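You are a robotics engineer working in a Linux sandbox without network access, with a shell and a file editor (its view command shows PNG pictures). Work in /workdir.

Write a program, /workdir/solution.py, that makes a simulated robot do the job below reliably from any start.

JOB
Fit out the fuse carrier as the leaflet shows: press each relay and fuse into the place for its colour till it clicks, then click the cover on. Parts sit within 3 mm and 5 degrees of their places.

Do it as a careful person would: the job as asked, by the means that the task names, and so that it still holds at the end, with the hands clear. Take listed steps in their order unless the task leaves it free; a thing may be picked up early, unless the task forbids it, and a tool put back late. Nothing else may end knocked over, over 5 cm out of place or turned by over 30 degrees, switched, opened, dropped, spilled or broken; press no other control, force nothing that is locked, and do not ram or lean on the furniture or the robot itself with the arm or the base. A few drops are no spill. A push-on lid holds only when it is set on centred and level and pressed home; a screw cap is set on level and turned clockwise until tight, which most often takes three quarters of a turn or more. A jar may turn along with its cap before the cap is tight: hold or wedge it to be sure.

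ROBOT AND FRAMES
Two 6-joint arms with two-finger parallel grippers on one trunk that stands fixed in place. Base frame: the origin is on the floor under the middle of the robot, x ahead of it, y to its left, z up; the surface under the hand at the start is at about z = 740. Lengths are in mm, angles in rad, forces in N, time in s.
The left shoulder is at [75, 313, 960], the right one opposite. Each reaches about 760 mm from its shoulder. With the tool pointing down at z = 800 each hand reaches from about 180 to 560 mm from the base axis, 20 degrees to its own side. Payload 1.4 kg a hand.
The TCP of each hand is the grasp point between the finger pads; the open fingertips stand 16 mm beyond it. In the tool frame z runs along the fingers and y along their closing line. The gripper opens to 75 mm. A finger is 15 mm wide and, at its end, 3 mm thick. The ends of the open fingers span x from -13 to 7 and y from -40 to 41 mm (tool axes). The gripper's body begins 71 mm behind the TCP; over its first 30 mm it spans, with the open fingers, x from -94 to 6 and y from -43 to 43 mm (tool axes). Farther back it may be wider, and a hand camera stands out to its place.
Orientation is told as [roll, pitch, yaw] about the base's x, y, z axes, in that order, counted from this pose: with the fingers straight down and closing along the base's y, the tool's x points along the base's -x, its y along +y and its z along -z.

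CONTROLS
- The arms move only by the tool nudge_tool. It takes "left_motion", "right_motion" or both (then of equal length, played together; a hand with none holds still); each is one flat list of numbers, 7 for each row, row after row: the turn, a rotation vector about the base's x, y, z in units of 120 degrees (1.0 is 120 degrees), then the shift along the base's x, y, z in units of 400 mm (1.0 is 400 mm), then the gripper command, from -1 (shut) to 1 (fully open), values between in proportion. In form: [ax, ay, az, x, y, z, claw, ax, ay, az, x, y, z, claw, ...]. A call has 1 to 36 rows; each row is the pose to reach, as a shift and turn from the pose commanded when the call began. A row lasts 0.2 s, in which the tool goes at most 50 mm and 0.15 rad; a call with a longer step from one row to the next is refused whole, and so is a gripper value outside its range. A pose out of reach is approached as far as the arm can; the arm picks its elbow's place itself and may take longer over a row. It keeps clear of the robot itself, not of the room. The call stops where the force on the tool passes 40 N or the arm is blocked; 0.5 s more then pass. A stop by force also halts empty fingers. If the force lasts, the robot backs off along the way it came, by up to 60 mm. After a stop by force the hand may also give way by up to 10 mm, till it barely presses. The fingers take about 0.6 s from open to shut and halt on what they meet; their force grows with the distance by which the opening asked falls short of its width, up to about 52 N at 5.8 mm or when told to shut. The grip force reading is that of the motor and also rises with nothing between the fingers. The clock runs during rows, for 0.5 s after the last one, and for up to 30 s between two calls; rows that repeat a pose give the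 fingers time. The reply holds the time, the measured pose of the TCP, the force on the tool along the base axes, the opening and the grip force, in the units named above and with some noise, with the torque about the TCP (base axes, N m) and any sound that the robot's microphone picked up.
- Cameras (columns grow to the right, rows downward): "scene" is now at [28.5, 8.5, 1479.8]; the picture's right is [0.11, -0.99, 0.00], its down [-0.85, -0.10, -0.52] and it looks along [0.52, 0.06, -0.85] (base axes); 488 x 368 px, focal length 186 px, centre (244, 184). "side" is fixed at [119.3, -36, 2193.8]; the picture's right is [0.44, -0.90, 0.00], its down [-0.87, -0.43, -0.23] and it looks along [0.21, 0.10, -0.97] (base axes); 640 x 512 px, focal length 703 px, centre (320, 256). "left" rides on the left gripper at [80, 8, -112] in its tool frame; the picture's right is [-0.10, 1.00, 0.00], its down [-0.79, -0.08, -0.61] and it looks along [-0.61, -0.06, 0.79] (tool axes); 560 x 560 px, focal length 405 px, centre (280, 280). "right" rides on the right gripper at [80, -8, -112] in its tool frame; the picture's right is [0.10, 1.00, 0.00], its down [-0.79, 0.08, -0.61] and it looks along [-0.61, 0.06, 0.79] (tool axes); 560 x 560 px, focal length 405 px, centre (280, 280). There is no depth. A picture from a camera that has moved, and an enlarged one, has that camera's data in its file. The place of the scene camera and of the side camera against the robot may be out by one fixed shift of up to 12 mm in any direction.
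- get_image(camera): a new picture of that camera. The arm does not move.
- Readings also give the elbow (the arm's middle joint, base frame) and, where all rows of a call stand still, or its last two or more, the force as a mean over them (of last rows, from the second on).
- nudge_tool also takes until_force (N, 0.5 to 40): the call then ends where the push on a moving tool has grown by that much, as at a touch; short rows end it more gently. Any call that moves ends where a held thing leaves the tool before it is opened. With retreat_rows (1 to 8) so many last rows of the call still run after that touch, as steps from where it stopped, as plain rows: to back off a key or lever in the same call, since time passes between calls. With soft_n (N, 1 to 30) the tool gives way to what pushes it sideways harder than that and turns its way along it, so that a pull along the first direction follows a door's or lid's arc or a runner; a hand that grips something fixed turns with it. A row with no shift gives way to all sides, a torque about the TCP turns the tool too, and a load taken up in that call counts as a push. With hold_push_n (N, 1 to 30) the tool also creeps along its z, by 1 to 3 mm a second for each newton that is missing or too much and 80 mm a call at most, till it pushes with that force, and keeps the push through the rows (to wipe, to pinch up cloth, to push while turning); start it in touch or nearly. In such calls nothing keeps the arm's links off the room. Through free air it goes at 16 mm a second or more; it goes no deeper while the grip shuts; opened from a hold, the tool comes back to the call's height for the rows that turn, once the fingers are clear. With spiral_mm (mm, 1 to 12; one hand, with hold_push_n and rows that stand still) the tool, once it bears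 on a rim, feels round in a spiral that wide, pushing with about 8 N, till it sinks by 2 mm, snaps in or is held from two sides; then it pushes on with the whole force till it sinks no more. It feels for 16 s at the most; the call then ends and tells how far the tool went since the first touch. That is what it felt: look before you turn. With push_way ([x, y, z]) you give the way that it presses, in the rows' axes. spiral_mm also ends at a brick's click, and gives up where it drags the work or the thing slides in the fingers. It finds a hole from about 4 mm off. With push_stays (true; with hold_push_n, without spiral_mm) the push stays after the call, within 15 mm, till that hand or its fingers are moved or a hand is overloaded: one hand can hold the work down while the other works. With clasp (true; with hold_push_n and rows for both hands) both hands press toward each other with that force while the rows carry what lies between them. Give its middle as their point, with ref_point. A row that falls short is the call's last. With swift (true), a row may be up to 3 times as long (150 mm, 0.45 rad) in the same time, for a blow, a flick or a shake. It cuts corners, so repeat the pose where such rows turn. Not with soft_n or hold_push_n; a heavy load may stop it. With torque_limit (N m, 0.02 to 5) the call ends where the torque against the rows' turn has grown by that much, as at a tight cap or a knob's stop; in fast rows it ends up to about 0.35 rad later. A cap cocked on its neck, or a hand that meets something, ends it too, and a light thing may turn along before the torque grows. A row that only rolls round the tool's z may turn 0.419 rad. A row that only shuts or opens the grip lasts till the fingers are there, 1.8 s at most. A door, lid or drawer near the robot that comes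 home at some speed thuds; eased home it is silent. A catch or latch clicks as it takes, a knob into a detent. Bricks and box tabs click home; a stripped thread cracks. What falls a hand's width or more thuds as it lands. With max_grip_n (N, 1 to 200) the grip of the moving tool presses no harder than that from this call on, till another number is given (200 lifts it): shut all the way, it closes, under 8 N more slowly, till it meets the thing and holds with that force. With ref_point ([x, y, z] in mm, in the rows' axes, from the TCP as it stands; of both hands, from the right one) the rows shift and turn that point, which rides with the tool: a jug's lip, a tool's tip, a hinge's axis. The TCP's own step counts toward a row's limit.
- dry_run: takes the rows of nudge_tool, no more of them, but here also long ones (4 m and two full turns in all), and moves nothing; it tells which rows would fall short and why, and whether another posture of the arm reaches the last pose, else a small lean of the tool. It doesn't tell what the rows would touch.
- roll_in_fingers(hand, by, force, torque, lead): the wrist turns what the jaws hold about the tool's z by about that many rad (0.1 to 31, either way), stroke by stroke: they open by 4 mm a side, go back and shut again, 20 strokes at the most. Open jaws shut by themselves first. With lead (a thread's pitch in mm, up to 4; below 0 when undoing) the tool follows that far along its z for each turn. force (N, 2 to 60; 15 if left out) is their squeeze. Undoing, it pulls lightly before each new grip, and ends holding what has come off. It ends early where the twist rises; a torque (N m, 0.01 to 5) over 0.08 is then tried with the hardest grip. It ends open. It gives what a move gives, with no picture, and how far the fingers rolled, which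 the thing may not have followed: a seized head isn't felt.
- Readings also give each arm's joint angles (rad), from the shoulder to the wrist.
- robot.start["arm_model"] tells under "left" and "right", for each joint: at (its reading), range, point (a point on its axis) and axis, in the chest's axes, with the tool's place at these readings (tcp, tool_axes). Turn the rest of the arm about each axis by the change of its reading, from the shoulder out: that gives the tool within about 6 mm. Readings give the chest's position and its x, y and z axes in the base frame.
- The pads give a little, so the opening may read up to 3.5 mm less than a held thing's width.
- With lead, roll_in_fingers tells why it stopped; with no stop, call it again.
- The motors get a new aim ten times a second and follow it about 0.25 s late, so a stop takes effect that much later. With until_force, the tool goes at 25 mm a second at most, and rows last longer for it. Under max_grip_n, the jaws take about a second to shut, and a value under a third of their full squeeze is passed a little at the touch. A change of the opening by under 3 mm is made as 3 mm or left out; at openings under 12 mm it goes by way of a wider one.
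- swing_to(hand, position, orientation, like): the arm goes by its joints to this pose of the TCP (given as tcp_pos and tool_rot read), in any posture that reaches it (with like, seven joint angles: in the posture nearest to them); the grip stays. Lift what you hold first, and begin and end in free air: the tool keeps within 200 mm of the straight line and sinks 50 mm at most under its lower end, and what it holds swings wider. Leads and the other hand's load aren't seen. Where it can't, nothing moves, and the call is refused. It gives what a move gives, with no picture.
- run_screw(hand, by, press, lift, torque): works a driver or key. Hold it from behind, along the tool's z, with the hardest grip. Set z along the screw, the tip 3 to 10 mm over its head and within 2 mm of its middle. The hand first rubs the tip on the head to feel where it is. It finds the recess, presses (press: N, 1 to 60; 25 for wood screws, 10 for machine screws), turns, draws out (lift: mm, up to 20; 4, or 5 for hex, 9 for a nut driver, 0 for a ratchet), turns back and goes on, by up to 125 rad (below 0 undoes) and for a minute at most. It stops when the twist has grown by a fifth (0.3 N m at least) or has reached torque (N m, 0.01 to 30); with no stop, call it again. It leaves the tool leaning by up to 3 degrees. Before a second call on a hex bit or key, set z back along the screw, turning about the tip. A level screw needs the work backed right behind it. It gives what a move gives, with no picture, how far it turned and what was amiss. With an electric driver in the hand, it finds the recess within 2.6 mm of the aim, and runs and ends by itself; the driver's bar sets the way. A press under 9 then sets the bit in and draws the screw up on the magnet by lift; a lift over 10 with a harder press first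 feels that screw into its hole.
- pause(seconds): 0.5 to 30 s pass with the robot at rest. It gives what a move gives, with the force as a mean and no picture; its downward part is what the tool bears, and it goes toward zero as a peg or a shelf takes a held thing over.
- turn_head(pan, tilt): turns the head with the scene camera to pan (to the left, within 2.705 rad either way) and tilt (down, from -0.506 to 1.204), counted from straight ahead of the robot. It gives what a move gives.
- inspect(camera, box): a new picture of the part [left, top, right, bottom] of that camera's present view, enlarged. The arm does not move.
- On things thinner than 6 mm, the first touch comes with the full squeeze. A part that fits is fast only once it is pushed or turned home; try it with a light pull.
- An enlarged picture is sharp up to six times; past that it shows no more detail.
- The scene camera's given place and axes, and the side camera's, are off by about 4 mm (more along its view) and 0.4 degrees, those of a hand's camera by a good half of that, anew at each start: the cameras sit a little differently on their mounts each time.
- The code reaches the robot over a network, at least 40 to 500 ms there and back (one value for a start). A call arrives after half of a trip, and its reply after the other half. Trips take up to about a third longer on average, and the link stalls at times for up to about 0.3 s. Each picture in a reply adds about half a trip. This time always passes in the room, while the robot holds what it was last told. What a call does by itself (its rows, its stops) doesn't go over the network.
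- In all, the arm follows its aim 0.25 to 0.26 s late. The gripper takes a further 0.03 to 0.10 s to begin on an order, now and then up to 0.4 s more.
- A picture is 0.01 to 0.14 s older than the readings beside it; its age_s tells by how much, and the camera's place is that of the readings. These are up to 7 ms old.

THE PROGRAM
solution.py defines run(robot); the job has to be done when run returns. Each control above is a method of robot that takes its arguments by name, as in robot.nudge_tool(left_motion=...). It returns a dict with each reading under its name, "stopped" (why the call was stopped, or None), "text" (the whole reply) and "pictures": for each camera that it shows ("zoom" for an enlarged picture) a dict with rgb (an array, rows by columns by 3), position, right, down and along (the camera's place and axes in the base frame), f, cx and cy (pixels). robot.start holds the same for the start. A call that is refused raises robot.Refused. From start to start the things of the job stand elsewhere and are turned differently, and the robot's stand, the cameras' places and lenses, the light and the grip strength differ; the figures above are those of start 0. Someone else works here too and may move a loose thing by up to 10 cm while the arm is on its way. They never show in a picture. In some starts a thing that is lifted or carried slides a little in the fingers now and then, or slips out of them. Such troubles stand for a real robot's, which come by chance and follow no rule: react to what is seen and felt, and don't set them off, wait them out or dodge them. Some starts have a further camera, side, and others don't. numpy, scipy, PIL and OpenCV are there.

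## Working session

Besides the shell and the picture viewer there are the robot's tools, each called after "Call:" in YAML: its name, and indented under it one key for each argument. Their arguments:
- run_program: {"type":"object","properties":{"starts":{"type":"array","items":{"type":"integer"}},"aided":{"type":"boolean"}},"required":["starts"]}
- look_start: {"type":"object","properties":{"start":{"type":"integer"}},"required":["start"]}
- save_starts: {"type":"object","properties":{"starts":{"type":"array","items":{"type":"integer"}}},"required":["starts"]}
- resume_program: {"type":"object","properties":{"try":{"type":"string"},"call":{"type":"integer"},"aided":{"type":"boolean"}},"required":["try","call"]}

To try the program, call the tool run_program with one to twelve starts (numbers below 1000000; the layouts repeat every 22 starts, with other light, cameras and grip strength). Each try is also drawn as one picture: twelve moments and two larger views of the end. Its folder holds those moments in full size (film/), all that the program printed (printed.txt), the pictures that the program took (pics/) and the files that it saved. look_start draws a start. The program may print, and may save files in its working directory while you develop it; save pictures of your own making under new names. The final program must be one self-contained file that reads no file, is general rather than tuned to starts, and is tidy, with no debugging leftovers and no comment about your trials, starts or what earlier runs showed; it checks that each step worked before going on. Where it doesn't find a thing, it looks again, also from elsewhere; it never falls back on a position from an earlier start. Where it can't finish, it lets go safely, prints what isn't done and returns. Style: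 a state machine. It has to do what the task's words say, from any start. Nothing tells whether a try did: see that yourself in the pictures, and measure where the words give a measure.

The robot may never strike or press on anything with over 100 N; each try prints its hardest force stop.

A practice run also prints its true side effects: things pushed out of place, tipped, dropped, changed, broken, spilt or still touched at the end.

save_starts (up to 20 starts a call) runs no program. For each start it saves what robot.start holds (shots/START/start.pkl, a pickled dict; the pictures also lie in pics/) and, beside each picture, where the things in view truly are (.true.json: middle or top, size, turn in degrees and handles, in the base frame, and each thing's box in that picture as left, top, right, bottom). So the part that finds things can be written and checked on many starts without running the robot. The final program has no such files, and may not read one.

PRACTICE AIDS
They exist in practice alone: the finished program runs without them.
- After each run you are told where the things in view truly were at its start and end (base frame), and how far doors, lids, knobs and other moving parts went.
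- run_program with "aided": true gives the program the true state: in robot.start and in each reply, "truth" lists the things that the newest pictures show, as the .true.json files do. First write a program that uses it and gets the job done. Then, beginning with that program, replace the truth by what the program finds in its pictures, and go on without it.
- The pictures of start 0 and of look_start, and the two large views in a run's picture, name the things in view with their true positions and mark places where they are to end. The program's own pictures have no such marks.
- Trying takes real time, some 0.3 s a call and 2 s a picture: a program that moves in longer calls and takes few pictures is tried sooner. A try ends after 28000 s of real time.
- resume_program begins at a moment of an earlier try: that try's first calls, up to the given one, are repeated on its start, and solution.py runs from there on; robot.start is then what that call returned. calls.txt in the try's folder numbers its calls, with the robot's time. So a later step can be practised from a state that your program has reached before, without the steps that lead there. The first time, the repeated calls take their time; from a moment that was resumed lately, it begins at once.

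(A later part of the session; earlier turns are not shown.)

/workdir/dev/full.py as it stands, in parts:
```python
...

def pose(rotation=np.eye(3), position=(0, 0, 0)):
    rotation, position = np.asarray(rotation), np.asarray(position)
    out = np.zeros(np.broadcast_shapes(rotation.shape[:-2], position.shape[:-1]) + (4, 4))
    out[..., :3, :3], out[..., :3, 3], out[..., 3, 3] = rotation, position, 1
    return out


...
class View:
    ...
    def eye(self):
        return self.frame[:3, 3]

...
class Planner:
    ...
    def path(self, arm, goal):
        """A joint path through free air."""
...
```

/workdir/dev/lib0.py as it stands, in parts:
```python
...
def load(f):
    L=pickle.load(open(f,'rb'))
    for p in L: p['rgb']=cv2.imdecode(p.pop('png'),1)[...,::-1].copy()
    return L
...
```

View /workdir/v/colours_048.png

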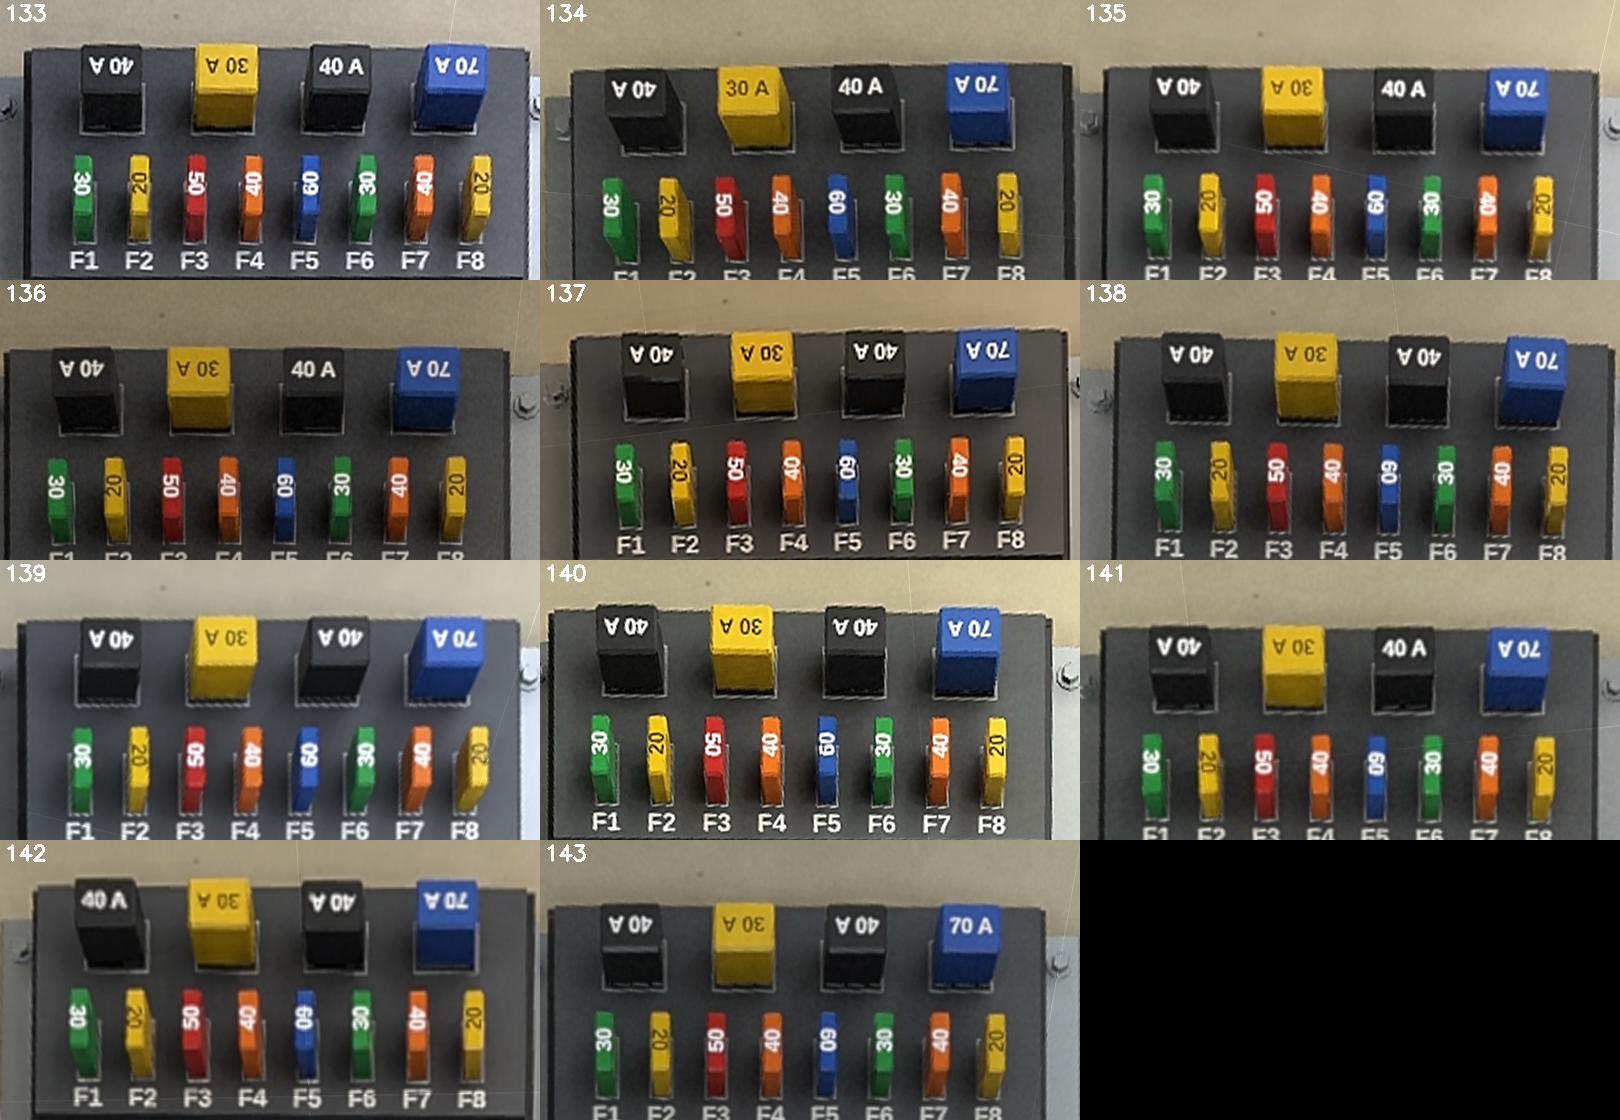

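Call:
run_program:
  starts: [144,145,146,147,148,149,150,151,152,153,154]

```text
start 144: the program ran to its end; ended at 1447 s after 984 calls; force stops 0; side effects: none; picture: runs/049_start144/film.png
truly, at the start (base frame, mm): blade fuse middle [345.0, 168.0, 744.0], turned 1.0 degrees; blade fuse middle [327.0, 2.0, 744.0], turned 106.0 degrees; blade fuse middle [344.0, 88.0, 744.0], turned -56.0 degrees; blade fuse middle [389.0, -151.0, 744.0], turned 21.0 degrees; blade fuse middle [483.0, 339.0, 744.0], turned 36.0 degrees; blade fuse middle [582.0, 166.0, 744.0], turned -87.0 degrees; blade fuse middle [682.0, 315.0, 744.0], turned -73.0 degrees; blade fuse middle [396.0, 35.0, 744.0], turned -4.0 degrees; relay middle [549.0, -269.0, 752.0], turned 86.0 degrees; relay middle [441.0, -250.0, 756.0], turned -18.0 degrees; relay middle [607.0, -263.0, 752.0], turned -97.0 degrees; relay middle [507.0, -298.0, 752.0], turned 113.0 degrees; fuse cover middle [647.0, -456.0, 773.0], turned 16.0 degrees; relay rack middle [413.0, -384.0, 750.0], turned -95.0 degrees; fuse rack middle [499.0, 181.0, 750.0], turned -95.0 degrees
truly, at the end (base frame, mm): blade fuse middle [482.0, 10.0, 785.0], turned 85.0 degrees; blade fuse middle [465.0, -186.0, 785.0], turned 85.0 degrees; blade fuse middle [477.0, -46.0, 785.0], turned -95.0 degrees; blade fuse middle [475.0, -74.0, 785.0], turned 85.0 degrees; blade fuse middle [473.0, -102.0, 785.0], turned 85.0 degrees; blade fuse middle [470.0, -130.0, 785.0], turned 85.0 degrees; blade fuse middle [467.0, -158.0, 785.0], turned -95.0 degrees; blade fuse middle [480.0, -18.0, 785.0], turned -95.0 degrees; relay middle [524.0, -121.0, 789.0], turned 84.0 degrees; relay middle [529.0,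 -65.0, 789.0], turned 85.0 degrees; relay middle [534.0, -9.0, 789.0], turned -95.0 degrees; relay middle [519.0, -176.0, 789.0], turned -95.0 degrees; fuse cover middle [500.0, -90.0, 806.0], turned 85.0 degrees; relay rack middle [413.0, -384.0, 750.0], turned -95.0 degrees
Done: all relays and fuses and the cover are home.

start 145: the program ran to its end; ended at 1512 s after 1101 calls; force stops 0; side effects: none; picture: runs/049_start145/film.png
truly, at the start (base frame, mm): blade fuse middle [224.0, 414.0, 744.0], turned 117.0 degrees; blade fuse middle [588.0, 303.0, 744.0], turned -70.0 degrees; blade fuse middle [581.0, 246.0, 744.0], turned 21.0 degrees; blade fuse middle [291.0, 248.0, 744.0], turned -110.0 degrees; blade fuse middle [377.0, 521.0, 744.0], turned 79.0 degrees; blade fuse middle [505.0, 358.0, 744.0], turned -113.0 degrees; blade fuse middle [244.0, 190.0, 744.0], turned 75.0 degrees; blade fuse middle [328.0, 53.0, 744.0], turned -89.0 degrees; relay middle [563.0, -177.0, 752.0], turned -88.0 degrees; relay middle [595.0, -261.0, 752.0], turned 172.0 degrees; relay middle [379.0, -224.0, 752.0], turned -35.0 degrees; relay middle [589.0, 174.0, 752.0], turned -123.0 degrees; fuse cover middle [708.0, -108.0, 773.0], turned -68.0 degrees; fuse rack middle [390.0, 389.0, 750.0], turned -76.0 degrees; relay rack middle [493.0, -173.0, 750.0], turned -76.0 degrees; leaflet middle [740.0, 297.0, 873.0], turned -80.0 degrees
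truly, at the end (base frame, mm): blade fuse middle [464.0, 86.0, 785.0], turned 104.0 degrees; blade fuse middle [478.0, 31.0, 785.0], turned -76.0 degrees; blade fuse middle [444.0, 167.0, 785.0], turned 104.0 degrees; blade fuse middle [451.0, 140.0, 785.0], turned 104.0 degrees; blade fuse middle [458.0, 113.0, 785.0], turned -76.0 degrees; blade fuse middle [431.0, 221.0, 785.0], turned -76.0 degrees; blade fuse middle [471.0, 58.0, 785.0], turned 104.0 degrees; blade fuse middle [437.0, 194.0, 785.0], turned 104.0 degrees; relay middle [512.0, 112.0, 789.0], turned 104.0 degrees; relay middle [499.0, 166.0, 789.0], turned 104.0 degrees; relay middle [485.0, 220.0, 789.0], turned 104.0 degrees; relay middle [526.0, 57.0, 789.0], turned 104.0 degrees; fuse cover middle [479.0, 133.0, 806.0], turned -76.0 degrees; fuse rack middle [390.0, 389.0, 750.0], turned -76.0 degrees
Done: all relays and fuses and the cover are home.
Setbacks on the way: K4: the thing isn't where it was; F6: the arm can't go there.

start 146: the program ran to its end; ended at 2114 s after 1231 calls; force stops 0; side effects: none; picture: runs/049_start146/film.png
truly, at the start (base frame, mm): blade fuse middle [554.0, 31.0, 744.0], turned -145.0 degrees; blade fuse middle [338.0, 9.0, 744.0], turned -41.0 degrees; blade fuse middle [610.0, -202.0, 744.0], turned 40.0 degrees; blade fuse middle [319.0, -117.0, 744.0], turned -154.0 degrees; blade fuse middle [677.0, 52.0, 744.0], turned -36.0 degrees; blade fuse middle [608.0, -24.0, 748.0], turned -11.0 degrees; blade fuse middle [426.0, 176.0, 744.0], turned 134.0 degrees; blade fuse middle [368.0, 86.0, 744.0], turned -78.0 degrees; relay middle [670.0, -389.0, 752.0], turned 174.0 degrees; relay middle [307.0, -401.0, 752.0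], turned -6.0 degrees; relay middle [623.0, -537.0, 752.0], turned 61.0 degrees; relay middle [300.0, -205.0, 752.0], turned -15.0 degrees; fuse cover middle [489.0, -456.0, 773.0], turned -98.0 degrees; relay rack middle [383.0, -420.0, 750.0], turned -101.0 degrees; fuse rack middle [531.0, 136.0, 750.0], turned -101.0 degrees
truly, at the end (base frame, mm): blade fuse middle [495.0, -37.0, 785.0], turned 79.0 degrees; blade fuse middle [457.0, -229.0, 785.0], turned 79.0 degrees; blade fuse middle [485.0, -92.0, 785.0], turned 79.0 degrees; blade fuse middle [479.0, -119.0, 785.0], turned 79.0 degrees; blade fuse middle [473.0, -147.0, 785.0], turned 79.0 degrees; blade fuse middle [468.0, -174.0, 785.0], turned 79.0 degrees; blade fuse middle [462.0, -202.0, 785.0], turned 79.0 degrees; blade fuse middle [490.0, -64.0, 785.0], turned -101.0 degrees; relay middle [522.0, -171.0, 789.0], turned 79.0 degrees; relay middle [533.0, -116.0, 789.0], turned 78.0 degrees; relay middle [544.0, -61.0, 789.0], turned 78.0 degrees; relay middle [511.0, -226.0, 789.0], turned 79.0 degrees; fuse cover middle [501.0, -138.0, 806.0], turned 79.0 degrees; relay rack middle [383.0, -420.0, 750.0], turned -101.0 degrees
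Done: all relays and fuses and the cover are home.

start 147: the program ran to its end; ended at 1677 s after 1110 calls; force stops 0; side effects: none; picture: runs/049_start147/film.png
truly, at the start (base frame, mm): blade fuse middle [299.0, 386.0, 744.0], turned -118.0 degrees; blade fuse middle [484.0, 339.0, 750.0], turned 99.0 degrees; blade fuse middle [309.0, 167.0, 744.0], turned -141.0 degrees; blade fuse middle [551.0, 374.0, 744.0], turned -145.0 degrees; blade fuse middle [332.0, 560.0, 744.0], turned 90.0 degrees; blade fuse middle [393.0, 334.0, 748.0], turned 99.0 degrees; blade fuse middle [545.0, 438.0, 744.0], turned -114.0 degrees; blade fuse middle [565.0, 279.0, 744.0], turned -11.0 degrees; relay middle [611.0, 129.0, 752.0], turned 46.0 degrees; relay middle [309.0, 104.0, 752.0], turned 65.0 degrees; relay middle [302.0, -105.0, 752.0], turned -75.0 degrees; relay middle [382.0, -17.0, 752.0], turned 36.0 degrees; fuse cover middle [687.0, -144.0, 773.0], turned 54.0 degrees; fuse rack middle [415.0, 440.0, 750.0], turned -81.0 degrees; relay rack middle [472.0, -128.0, 750.0], turned -81.0 degrees
truly, at the end (base frame, mm): blade fuse middle [442.0, 271.0, 785.0], turned -81.0 degrees; blade fuse middle [473.0, 77.0, 785.0], turned -81.0 degrees; blade fuse middle [451.0, 215.0, 785.0], turned -81.0 degrees; blade fuse middle [455.0, 188.0, 785.0], turned -81.0 degrees; blade fuse middle [459.0, 160.0, 785.0], turned 99.0 degrees; blade fuse middle [464.0, 132.0, 785.0], turned -81.0 degrees; blade fuse middle [469.0, 105.0, 785.0], turned -81.0 degrees; blade fuse middle [446.0, 243.0, 785.0], turned -81.0 degrees; relay middle [514.0, 155.0, 789.0], turned 100.0 degrees; relay middle [505.0, 210.0, 789.0], turned 99.0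 degrees; relay middle [496.0, 266.0, 789.0], turned 99.0 degrees; relay middle [523.0, 99.0, 789.0], turned 100.0 degrees; fuse cover middle [483.0, 178.0, 806.0], turned 99.0 degrees; fuse rack middle [415.0, 440.0, 750.0], turned -81.0 degrees
Done: all relays and fuses and the cover are home.

start 148: the program ran to its end; ended at 1920 s after 1165 calls; force stops 0; side effects: none; picture: runs/049_start148/film.png
truly, at the start (base frame, mm): blade fuse middle [666.0, 364.0, 744.0], turned -20.0 degrees; blade fuse middle [367.0, 202.0, 744.0], turned -162.0 degrees; blade fuse middle [453.0, 49.0, 744.0], turned -127.0 degrees; blade fuse middle [384.0, -41.0, 744.0], turned -176.0 degrees; blade fuse middle [633.0, -43.0, 747.0], turned -1.0 degrees; blade fuse middle [334.0, 61.0, 744.0], turned -25.0 degrees; blade fuse middle [522.0, 187.0, 749.0], turned 89.0 degrees; blade fuse middle [674.0, 39.0, 744.0], turned -129.0 degrees; relay middle [579.0, -388.0, 758.0], turned 2.0 degrees; relay middle [406.0, -114.0, 752.0], turned -144.0 degrees; relay middle [403.0, -334.0, 752.0], turned -72.0 degrees; relay middle [425.0, 151.0, 752.0], turned -173.0 degrees; fuse cover middle [760.0, -352.0, 773.0], turned 74.0 degrees; relay rack middle [553.0, -268.0, 750.0], turned -59.0 degrees; fuse rack middle [525.0, 296.0, 750.0], turned -91.0 degrees
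truly, at the end (base frame, mm): blade fuse middle [518.0, -16.0, 785.0], turned -91.0 degrees; blade fuse middle [520.0, 96.0, 785.0], turned 89.0 degrees; blade fuse middle [519.0, 68.0, 785.0], turned 89.0 degrees; blade fuse middle [519.0, 40.0, 785.0], turned 89.0 degrees; blade fuse middle [518.0, 12.0, 785.0], turned -91.0 degrees; blade fuse middle [520.0, 124.0, 785.0], turned -91.0 degrees; blade fuse middle [517.0, -44.0, 785.0], turned -91.0 degrees; blade fuse middle [517.0, -72.0, 785.0], turned 89.0 degrees; relay middle [569.0, -4.0, 792.0], turned 89.0 degrees; relay middle [572.0, 53.0, 789.0], turned 88.0 degrees; relay middle [573.0, 109.0, 789.0], turned 88.0 degrees; relay middle [569.0, -59.0, 789.0], turned 89.0 degrees; fuse cover middle [544.0, 26.0, 806.0], turned 89.0 degrees
Done: all relays and fuses and the cover are home.
Setbacks on the way: F4: the thing isn't where it was.

start 149: the program ran to its end; ended at 2121 s after 1171 calls; force stops 1, the hardest at 42 N; side effects: none; picture: runs/049_start149/film.png
truly, at the start (base frame, mm): blade fuse middle [512.0, 273.0, 744.0], turned 91.0 degrees; blade fuse middle [546.0, 32.0, 750.0], turned -120.0 degrees; blade fuse middle [381.0, -93.0, 744.0], turned 73.0 degrees; blade fuse middle [403.0, 8.0, 744.0], turned -132.0 degrees; blade fuse middle [305.0, 59.0, 744.0], turned 72.0 degrees; blade fuse middle [656.0, 19.0, 744.0], turned 176.0 degrees; blade fuse middle [353.0, 38.0, 744.0], turned 79.0 degrees; blade fuse middle [628.0, -45.0, 744.0], turned -71.0 degrees; relay middle [541.0, -209.0, 755.0], turned 177.0 degrees; relay middle [256.0, -264.0, 752.0], turned -132.0 degrees; relay middle [325.0, -554.0, 752.0], turned 32.0 degrees;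 relay middle [331.0, -177.0, 752.0], turned -60.0 degrees; fuse cover middle [497.0, -493.0, 773.0], turned 72.0 degrees; relay rack middle [351.0, -388.0, 750.0], turned -102.0 degrees; fuse rack middle [506.0, 161.0, 750.0], turned -102.0 degrees
truly, at the end (base frame, mm): blade fuse middle [469.0, -7.0, 785.0], turned 78.0 degrees; blade fuse middle [463.0, -34.0, 785.0], turned 78.0 degrees; blade fuse middle [457.0, -61.0, 785.0], turned -102.0 degrees; blade fuse middle [433.0, -171.0, 785.0], turned 78.0 degrees; blade fuse middle [445.0, -116.0, 785.0], turned 78.0 degrees; blade fuse middle [439.0, -143.0, 785.0], turned 78.0 degrees; blade fuse middle [451.0, -89.0, 785.0], turned 78.0 degrees; blade fuse middle [428.0, -198.0, 785.0], turned -102.0 degrees; relay middle [517.0, -32.0, 789.0], turned -103.0 degrees; relay middle [506.0, -86.0, 789.0], turned 78.0 degrees; relay middle [494.0, -141.0, 789.0], turned 78.0 degrees; relay middle [482.0, -196.0, 789.0], turned 78.0 degrees; fuse cover middle [473.0, -108.0, 806.0], turned -102.0 degrees; relay rack middle [351.0, -388.0, 750.0], turned -102.0 degrees
Done: all relays and fuses and the cover are home.
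Setbacks on the way: K1: the part isn't in its place; F3: the thing isn't where it was.

start 150: the program ran to its end; ended at 1697 s after 1089 calls; force stops 0; side effects: none; picture: runs/049_start150/film.png
truly, at the start (base frame, mm): blade fuse middle [340.0, 30.0, 744.0], turned -117.0 degrees; blade fuse middle [563.0, 288.0, 744.0], turned 162.0 degrees; blade fuse middle [616.0, 203.0, 744.0], turned -139.0 degrees; blade fuse middle [424.0, 35.0, 748.0], turned -179.0 degrees; blade fuse middle [463.0, 161.0, 744.0], turned 25.0 degrees; blade fuse middle [592.0, 364.0, 744.0], turned -127.0 degrees; blade fuse middle [331.0, 247.0, 744.0], turned -136.0 degrees; blade fuse middle [637.0, 58.0, 744.0], turned -120.0 degrees; relay middle [345.0, -41.0, 752.0], turned 84.0 degrees; relay middle [372.0, -412.0, 752.0], turned -7.0 degrees; relay middle [351.0, -217.0, 752.0], turned 57.0 degrees; relay middle [352.0, 90.0, 752.0], turned 73.0 degrees; fuse cover middle [680.0, -366.0, 773.0], turned 104.0 degrees; relay rack middle [452.0, -313.0, 750.0], turned -89.0 degrees; fuse rack middle [475.0, 258.0, 750.0], turned -89.0 degrees
truly, at the end (base frame, mm): blade fuse middle [477.0, 86.0, 785.0], turned 91.0 degrees; blade fuse middle [478.0, 58.0, 785.0], turned -89.0 degrees; blade fuse middle [479.0, 30.0, 785.0], turned -89.0 degrees; blade fuse middle [481.0, -82.0, 785.0], turned -89.0 degrees; blade fuse middle [480.0, -26.0, 785.0], turned 91.0 degrees; blade fuse middle [481.0, -54.0, 785.0], turned 91.0 degrees; blade fuse middle [479.0, 2.0, 785.0], turned 91.0 degrees; blade fuse middle [482.0, -110.0, 785.0], turned 91.0 degrees; relay middle [533.0, -39.0, 789.0], turned -89.0 degrees; relay middle [532.0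, 17.0, 789.0], turned 91.0 degrees; relay middle [531.0, 73.0, 789.0], turned 92.0 degrees; relay middle [534.0, -95.0, 789.0], turned -89.0 degrees; fuse cover middle [505.0, -12.0, 806.0], turned 91.0 degrees; relay rack middle [452.0, -313.0, 750.0], turned -89.0 degrees
Done: all relays and fuses and the cover are home.
Setbacks on the way: F4: the thing isn't where it was.

start 151: the program ran to its end; ended at 4276 s after 2001 calls; force stops 0; side effects: none; picture: runs/049_start151/film.png
truly, at the start (base frame, mm): blade fuse middle [256.0, 165.0, 744.0], turned -134.0 degrees; blade fuse middle [252.0, 341.0, 744.0], turned -142.0 degrees; blade fuse middle [616.0, 218.0, 744.0], turned 11.0 degrees; blade fuse middle [529.0, 297.0, 750.0], turned 34.0 degrees; blade fuse middle [593.0, 307.0, 744.0], turned -24.0 degrees; blade fuse middle [587.0, 443.0, 744.0], turned -126.0 degrees; blade fuse middle [321.0, 307.0, 744.0], turned 114.0 degrees; blade fuse middle [474.0, 565.0, 744.0], turned -47.0 degrees; relay middle [322.0, 184.0, 752.0], turned 29.0 degrees; relay middle [344.0, -299.0, 752.0], turned 98.0 degrees; relay middle [248.0, -134.0, 752.0], turned 128.0 degrees; relay middle [437.0, -335.0, 752.0], turned 156.0 degrees; fuse cover middle [690.0, -245.0, 773.0], turned -173.0 degrees; fuse rack middle [426.0, 406.0, 750.0], turned -84.0 degrees; relay rack middle [455.0, -165.0, 750.0], turned -84.0 degrees
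truly, at the end (base frame, mm): blade fuse middle [256.0, 165.0, 744.0], turned -134.0 degrees; blade fuse middle [252.0, 341.0, 744.0], turned -142.0 degrees; blade fuse middle [616.0, 218.0, 744.0], turned 11.0 degrees; blade fuse middle [529.0, 297.0, 750.0], turned 34.0 degrees; blade fuse middle [593.0, 307.0, 744.0], turned -24.0 degrees; blade fuse middle [587.0, 443.0, 744.0], turned -126.0 degrees; blade fuse middle [321.0, 307.0, 744.0], turned 114.0 degrees; blade fuse middle [474.0, 565.0, 744.0], turned -47.0 degrees; relay middle [498.0, 227.0, 789.0], turned -84.0 degrees; relay middle [505.0, 171.0, 789.0], turned 97.0 degrees; relay middle [444.0, 147.0, 792.0], turned -10.0 degrees; relay middle [517.0, 60.0, 789.0], turned 96.0 degrees; fuse cover middle [690.0, -245.0, 773.0], turned -173.0 degrees; fuse rack middle [426.0, 406.0, 750.0], turned -84.0 degrees
Not done: K3, F1, F2, F3, F4, F5, F6, F7, F8, cover.
Setbacks on the way: K1: stopped in row 17 (left hand): the held thing left the tool; the commanded pose is now the measured one; K1: the part isn't in its place; K1: the part has slid in the fingers; K3: no black relay is to be seen; K3: the part isn't in its place; K3: the thing is out of reach.

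start 152: the program ran to its end; ended at 1788 s after 1135 calls; force stops 0; side effects: none; picture: runs/049_start152/film.png
truly, at the start (base frame, mm): blade fuse middle [572.0, 214.0, 750.0], turned 10.0 degrees; blade fuse middle [632.0, 157.0, 744.0], turned -53.0 degrees; blade fuse middle [327.0, 36.0, 744.0], turned -165.0 degrees; blade fuse middle [280.0, 266.0, 744.0], turned 130.0 degrees; blade fuse middle [609.0, 300.0, 744.0], turned 91.0 degrees; blade fuse middle [392.0, -40.0, 744.0], turned 58.0 degrees; blade fuse middle [576.0, 282.0, 744.0], turned 170.0 degrees; blade fuse middle [578.0, 371.0, 744.0], turned 58.0 degrees; relay middle [613.0, -396.0, 752.0], turned 37.0 degrees; relay middle [651.0, 25.0, 752.0], turned -73.0 degrees; relay middle [342.0, -362.0, 752.0], turned 89.0 degrees; relay middle [367.0, -197.0, 752.0], turned -82.0 degrees; fuse cover middle [724.0, -266.0, 773.0], turned 101.0 degrees; fuse rack middle [454.0, 321.0, 750.0], turned -80.0 degrees; relay rack middle [523.0, -246.0, 750.0], turned -80.0 degrees
truly, at the end (base frame, mm): blade fuse middle [510.0, 14.0, 785.0], turned -80.0 degrees; blade fuse middle [489.0, 125.0, 785.0], turned 100.0 degrees; blade fuse middle [494.0, 97.0, 785.0], turned 100.0 degrees; blade fuse middle [499.0, 70.0, 785.0], turned -80.0 degrees; blade fuse middle [505.0, 42.0, 785.0], turned 100.0 degrees; blade fuse middle [484.0, 152.0, 785.0], turned 100.0 degrees; blade fuse middle [515.0, -13.0, 785.0], turned -80.0 degrees; blade fuse middle [520.0, -41.0, 785.0], turned 100.0 degrees; relay middle [559.0, 38.0, 789.0], turned 100.0 degrees; relay middle [549.0, 93.0, 789.0], turned -79.0 degrees; relay middle [539.0, 148.0, 789.0], turned 101.0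 degrees; relay middle [569.0, -17.0, 789.0], turned 100.0 degrees; fuse cover middle [527.0, 60.0, 806.0], turned 100.0 degrees
Done: all relays and fuses and the cover are home.

start 153: the program ran to its end; ended at 1724 s after 910 calls; force stops 0; side effects: none; picture: runs/049_start153/film.png
truly, at the start (base frame, mm): blade fuse middle [387.0, 204.0, 744.0], turned -6.0 degrees; blade fuse middle [664.0, 344.0, 744.0], turned -29.0 degrees; blade fuse middle [611.0, 364.0, 744.0], turned -81.0 degrees; blade fuse middle [463.0, 140.0, 744.0], turned -64.0 degrees; blade fuse middle [423.0, -10.0, 744.0], turned -145.0 degrees; blade fuse middle [344.0, -10.0, 744.0], turned 161.0 degrees; blade fuse middle [563.0, 131.0, 749.0], turned 82.0 degrees; blade fuse middle [508.0, 156.0, 744.0], turned -109.0 degrees; relay middle [393.0, -201.0, 752.0], turned -158.0 degrees; relay middle [329.0, -91.0, 752.0], turned -155.0 degrees; relay middle [219.0, -287.0, 752.0], turned 134.0 degrees; relay middle [396.0, -91.0, 752.0], turned -47.0 degrees; fuse cover middle [728.0, -408.0, 773.0], turned -79.0 degrees; relay rack middle [433.0, -315.0, 750.0], turned -99.0 degrees; fuse rack middle [553.0, 244.0, 750.0], turned -99.0 degrees
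truly, at the end (base frame, mm): blade fuse middle [505.0, -65.0, 785.0], turned 81.0 degrees; blade fuse middle [497.0, -120.0, 785.0], turned -99.0 degrees; blade fuse middle [518.0, 19.0, 785.0], turned 81.0 degrees; blade fuse middle [501.0, -92.0, 785.0], turned 81.0 degrees; blade fuse middle [510.0, -37.0, 785.0], turned 81.0 degrees; blade fuse middle [526.0, 74.0, 785.0], turned -99.0 degrees; blade fuse middle [514.0, -9.0, 785.0], turned 81.0 degrees; blade fuse middle [522.0, 46.0, 785.0], turned -99.0 degrees; relay middle [560.0, -59.0, 789.0], turned 81.0 degrees; relay middle [568.0, -3.0, 789.0], turned -99.0 degrees; relay middle [575.0, 52.0, 789.0], turned 81.0 degrees; relay middle [551.0, -114.0, 789.0], turned 81.0 degrees; fuse cover middle [537.0, -27.0, 806.0], turned -99.0 degrees; relay rack middle [433.0, -315.0, 750.0], turned -99.0 degrees
Done: all relays and fuses and the cover are home.

start 154: the program ran to its end; ended at 1463 s after 1031 calls; force stops 0; side effects: none; picture: runs/049_start154/film.png
truly, at the start (base frame, mm): blade fuse middle [445.0, 295.0, 751.0], turned 104.0 degrees; blade fuse middle [477.0, 526.0, 744.0], turned 159.0 degrees; blade fuse middle [332.0, 5.0, 744.0], turned 165.0 degrees; blade fuse middle [349.0, 92.0, 744.0], turned -167.0 degrees; blade fuse middle [269.0, 159.0, 744.0], turned -129.0 degrees; blade fuse middle [545.0, 375.0, 744.0], turned -118.0 degrees; blade fuse middle [594.0, 163.0, 744.0], turned 179.0 degrees; blade fuse middle [502.0, 310.0, 750.0], turned 17.0 degrees; relay middle [464.0, -360.0, 752.0], turned 56.0 degrees; relay middle [549.0, -68.0, 752.0], turned 77.0 degrees; relay middle [381.0, -80.0, 752.0], turned -24.0 degrees; relay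 middle [617.0, 100.0, 752.0], turned 123.0 degrees; fuse cover middle [733.0, -187.0, 773.0], turned 15.0 degrees; relay rack middle [487.0, -164.0, 750.0], turned -76.0 degrees; fuse rack middle [380.0, 397.0, 750.0], turned -76.0 degrees
truly, at the end (base frame, mm): blade fuse middle [456.0, 94.0, 785.0], turned 104.0 degrees; blade fuse middle [428.0, 203.0, 785.0], turned 104.0 degrees; blade fuse middle [435.0, 175.0, 785.0], turned -76.0 degrees; blade fuse middle [442.0, 148.0, 785.0], turned -76.0 degrees; blade fuse middle [449.0, 121.0, 785.0], turned 104.0 degrees; blade fuse middle [422.0, 230.0, 785.0], turned 104.0 degrees; blade fuse middle [463.0, 67.0, 785.0], turned -76.0 degrees; blade fuse middle [470.0, 40.0, 785.0], turned 104.0 degrees; relay middle [504.0, 121.0, 789.0], turned 105.0 degrees; relay middle [490.0, 175.0, 789.0], turned 104.0 degrees; relay middle [476.0, 229.0, 789.0], turned 104.0 degrees; relay middle [518.0, 67.0, 789.0], turned 104.0 degrees; fuse cover middle [471.0, 141.0, 806.0], turned 104.0 degrees; fuse rack middle [380.0, 397.0, 750.0], turned -76.0 degrees
Done: all relays and fuses and the cover are home.
Setbacks on the way: K2: the thing isn't where it was.
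```

```bash
cd /workdir && cat > dev/spot.py <<'E'
"""spot.py RUN x y z radius first last out [scene|hand]: crops round a point from a run's own pictures"""
import sys,glob,json,os,cv2,numpy as np
run=sys.argv[1]; P=np.array(sys.argv[2:5],float); R=float(sys.argv[5]); a,b=int(sys.argv[6]),int(sys.argv[7]); only=sys.argv[9] if len(sys.argv)>9 else None
ims=[]; last=None
for f in sorted(glob.glob(f'/workdir/runs/{run}/pics/*.json'),key=lambda f:int(os.path.basename(f).split('_')[0])):
    n=int(os.path.basename(f).split('_')[0])
    if not a<=n<=b or 'true' in f or 'side' in f: continue
    j=json.load(open(f)); head=j['position'][2]>1400
    if 'scene' in f: last=None; continue
    if only and head!=(only=='scene'): continue
    d=P-j['position']; z=d@j['along']
    if z<20: continue
    im=cv2.imread(f[:-4]+'png'); u=np.array([j['cx']-.5+j['f']*(d@j['right'])/z,j['cy']-.5+j['f']*(d@j['down'])/z]); r=R*j['f']/z
    m=.25*r if head else 0
    if not (m<u[0]<im.shape[1]-m and m<u[1]<im.shape[0]-m): continue
    if head and last and n-last<8 and j['f']<900: continue
    last=n if head else None
    k=100/r; c=cv2.warpAffine(im,np.column_stack([np.eye(2)*k,100-u*k]),(200,200),flags=cv2.INTER_CUBIC)
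    c=(255*(c/255.)**.65).astype('u1'); cv2.putText(c,str(n),(3,16),0,.55,(255,0,255),2); ims.append(c)
print(len(ims)); ims=ims[:40]
while len(ims)%8: ims.append(ims[0]*0)
cv2.imwrite(sys.argv[8],np.vstack([np.hstack(ims[i:i+8]) for i in range(0,len(ims),8)]))
E
python dev/spot.py 049_start148 571 -3 795 45 130 9999 v/k148.png scene
```

```text
33
```

View /workdir/v/k148.png

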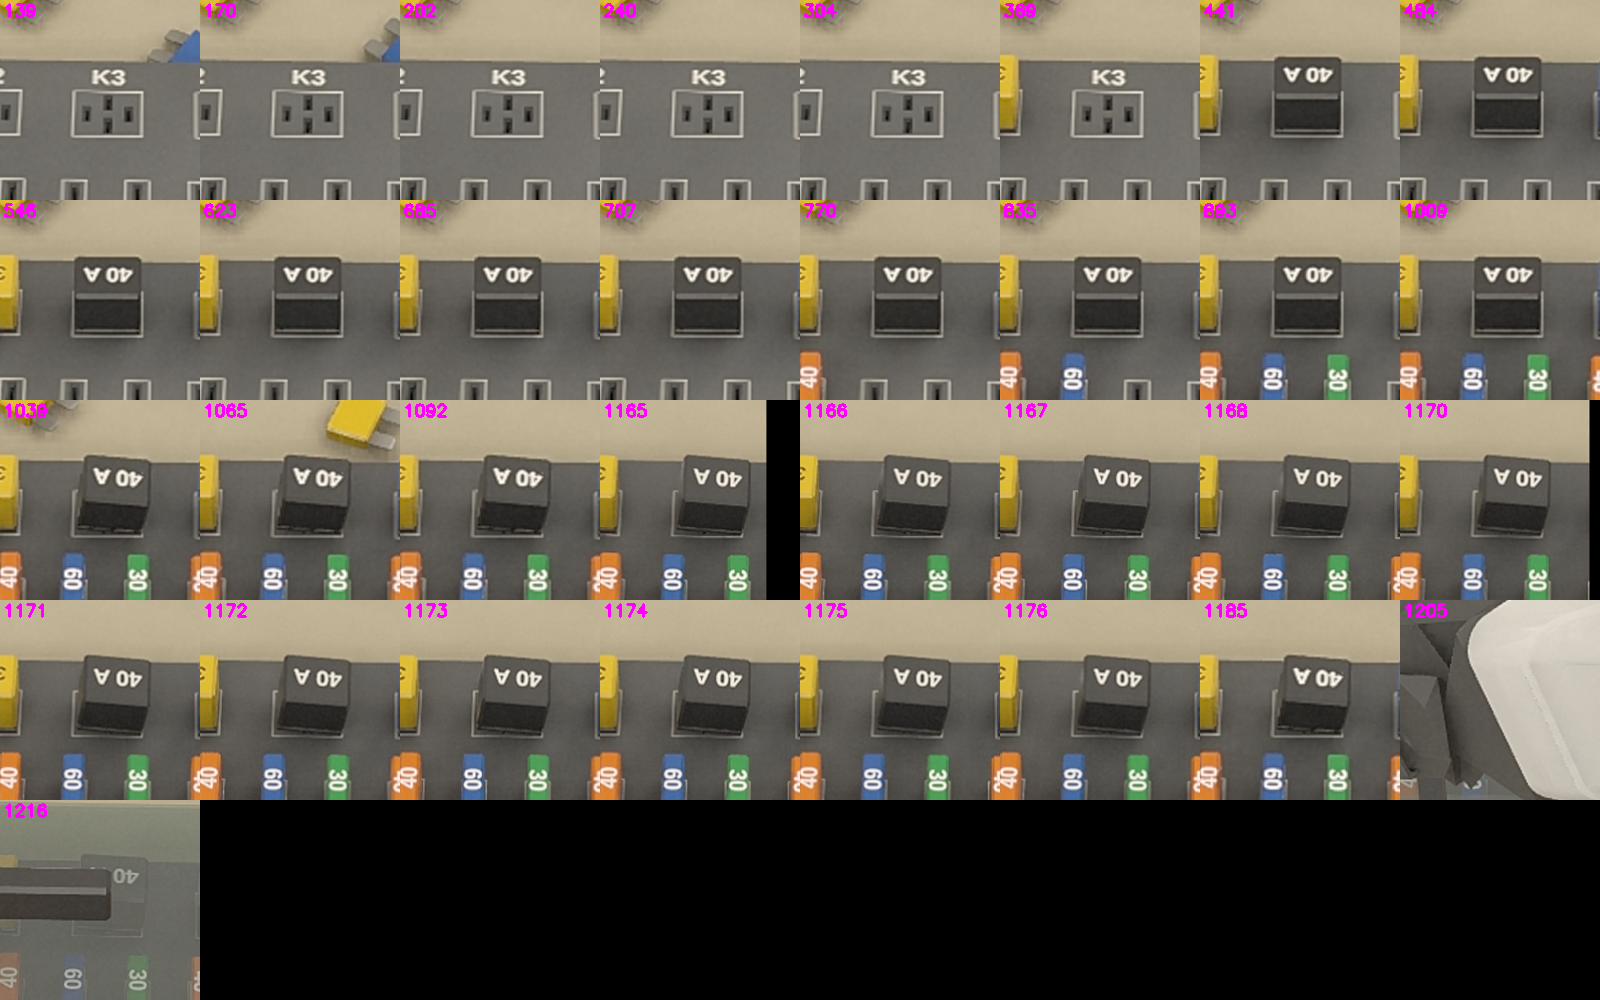

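```bash
cd /workdir && ls runs/049_start148/pics | grep png | sort -n | awk -F_ '$1>=1000 && $1<=1070' | sed 's/_zoom.png//; s/.png//; s/_//' | tr '\n' ' '; echo; for n in 1019 1020 1021 1022 1023 1048 1049; do [ -f runs/049_start148/pics/${n}_zoom.json ] && echo $n $(cat runs/049_start148/pics/${n}_zoom.json); done; python dev/spot.py 049_start148 620 10 770 100 990 1100 v/a.png; python dev/spot.py 049_start151 470 150 790 90 125 9999 v/b.png scene; python - <<'E'
import cv2,numpy as np
cv2.imwrite('/workdir/v/ab.png',np.vstack([cv2.imread('/workdir/v/a.png'),cv2.imread('/workdir/v/b.png')]))
E
ls runs/049_start151/pics | grep png | sort -n | grep -v zoom | sed 's/.png//; s/_left/L/; s/_right/R/; s/_scene/S/' | tr '\n' ' ' | cut -c1-1100
```

```text
1001scene 1002 1003 1004 1005 1006 1007 1008 1009 1010 1011 1012 1013 1014 1015 1016 1019 1031scene 1032 1033 1034 1035 1036 1037 1038 1039 1040 1041 1042 1043 1044 1045 1046 1049 1057scene 1058 1059 1060 1061 1062 1063 1064 1065 1066 1067 1068 1069 1070 
1019 {"position": [647.0, -86.0, 828.7], "right": [-0.7368, -0.0905, -0.6701], "down": [-0.6752, 0.1486, 0.7224], "along": [0.0343, 0.9848, -0.1706], "f": 1035.0, "cx": 173.9, "cy": 611.1, "age_s": 0.038}
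1049 {"position": [551.9, 42.5, 890.4], "right": [-0.7048, 0.3122, -0.637], "down": [0.0291, 0.9099, 0.4137], "along": [0.7088, 0.273, -0.6504], "f": 1095.0, "cx": 300.3, "cy": 757.5, "age_s": 0.039}
6
42
000L 000R 000S 000_side 008S 009S 013S 032L 036L 040L 044L 048L 052L 056L 060L 063L 067L 071L 074L 083R 086R 090R 093R 097R 100R 104R 108R 111R 115R 118R 122R 127S 155L 160S 223L 231L 236S 280L 288L 292S 307L 310L 313L 317L 322R 327L 333R 336R 339R 343R 348L 351L 356R 360R 365L 368L 374R 377R 382L 385L 390S 405L 408L 411L 414L 420R 425L 430R 433R 438R 441R 446L 449L 454R 457R 463L 466L 471R 474R 480L 483L 487S 502L 505L 508L 511L 516R 522L 527R 530R 533R 536R 541L 545L 550R 553R 558L 561L 567R 570R 575L 578L 582S 597L 600L 603L 606L 611R 617L 622R 625R 629R 632R 637L 640L 644S 659R 662R 667L 670L 675R 678R 684L 687L 690L 693L 696L 699L 704R 710L 715R 718R 721R 724R 729L 732L 736S 751R 754R 759L 762L 767R 770R 776L 779L 782L 785L 788L 791L 796R 801L 806R 809R 813R 816R 821L 824L 828S 873L 882L 886S 901R 904R 909L 912L 917R 920R 925L 928L 931L 934L 938L 941L 946R 951L 956R 959R 962R 965R 970L 973L 977S 992R 995R 1000L 1003L 1008R 1011R 1016L 1019L 1022L 1025L 1029L 1032L 1037R 1042L 1047R 1050R 1053R 1056R 1061L 1064L 1068S 1083R 1086R 1091L 1094L 1099R 1102R 1107L 1110L 1113L 1116L 11
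```

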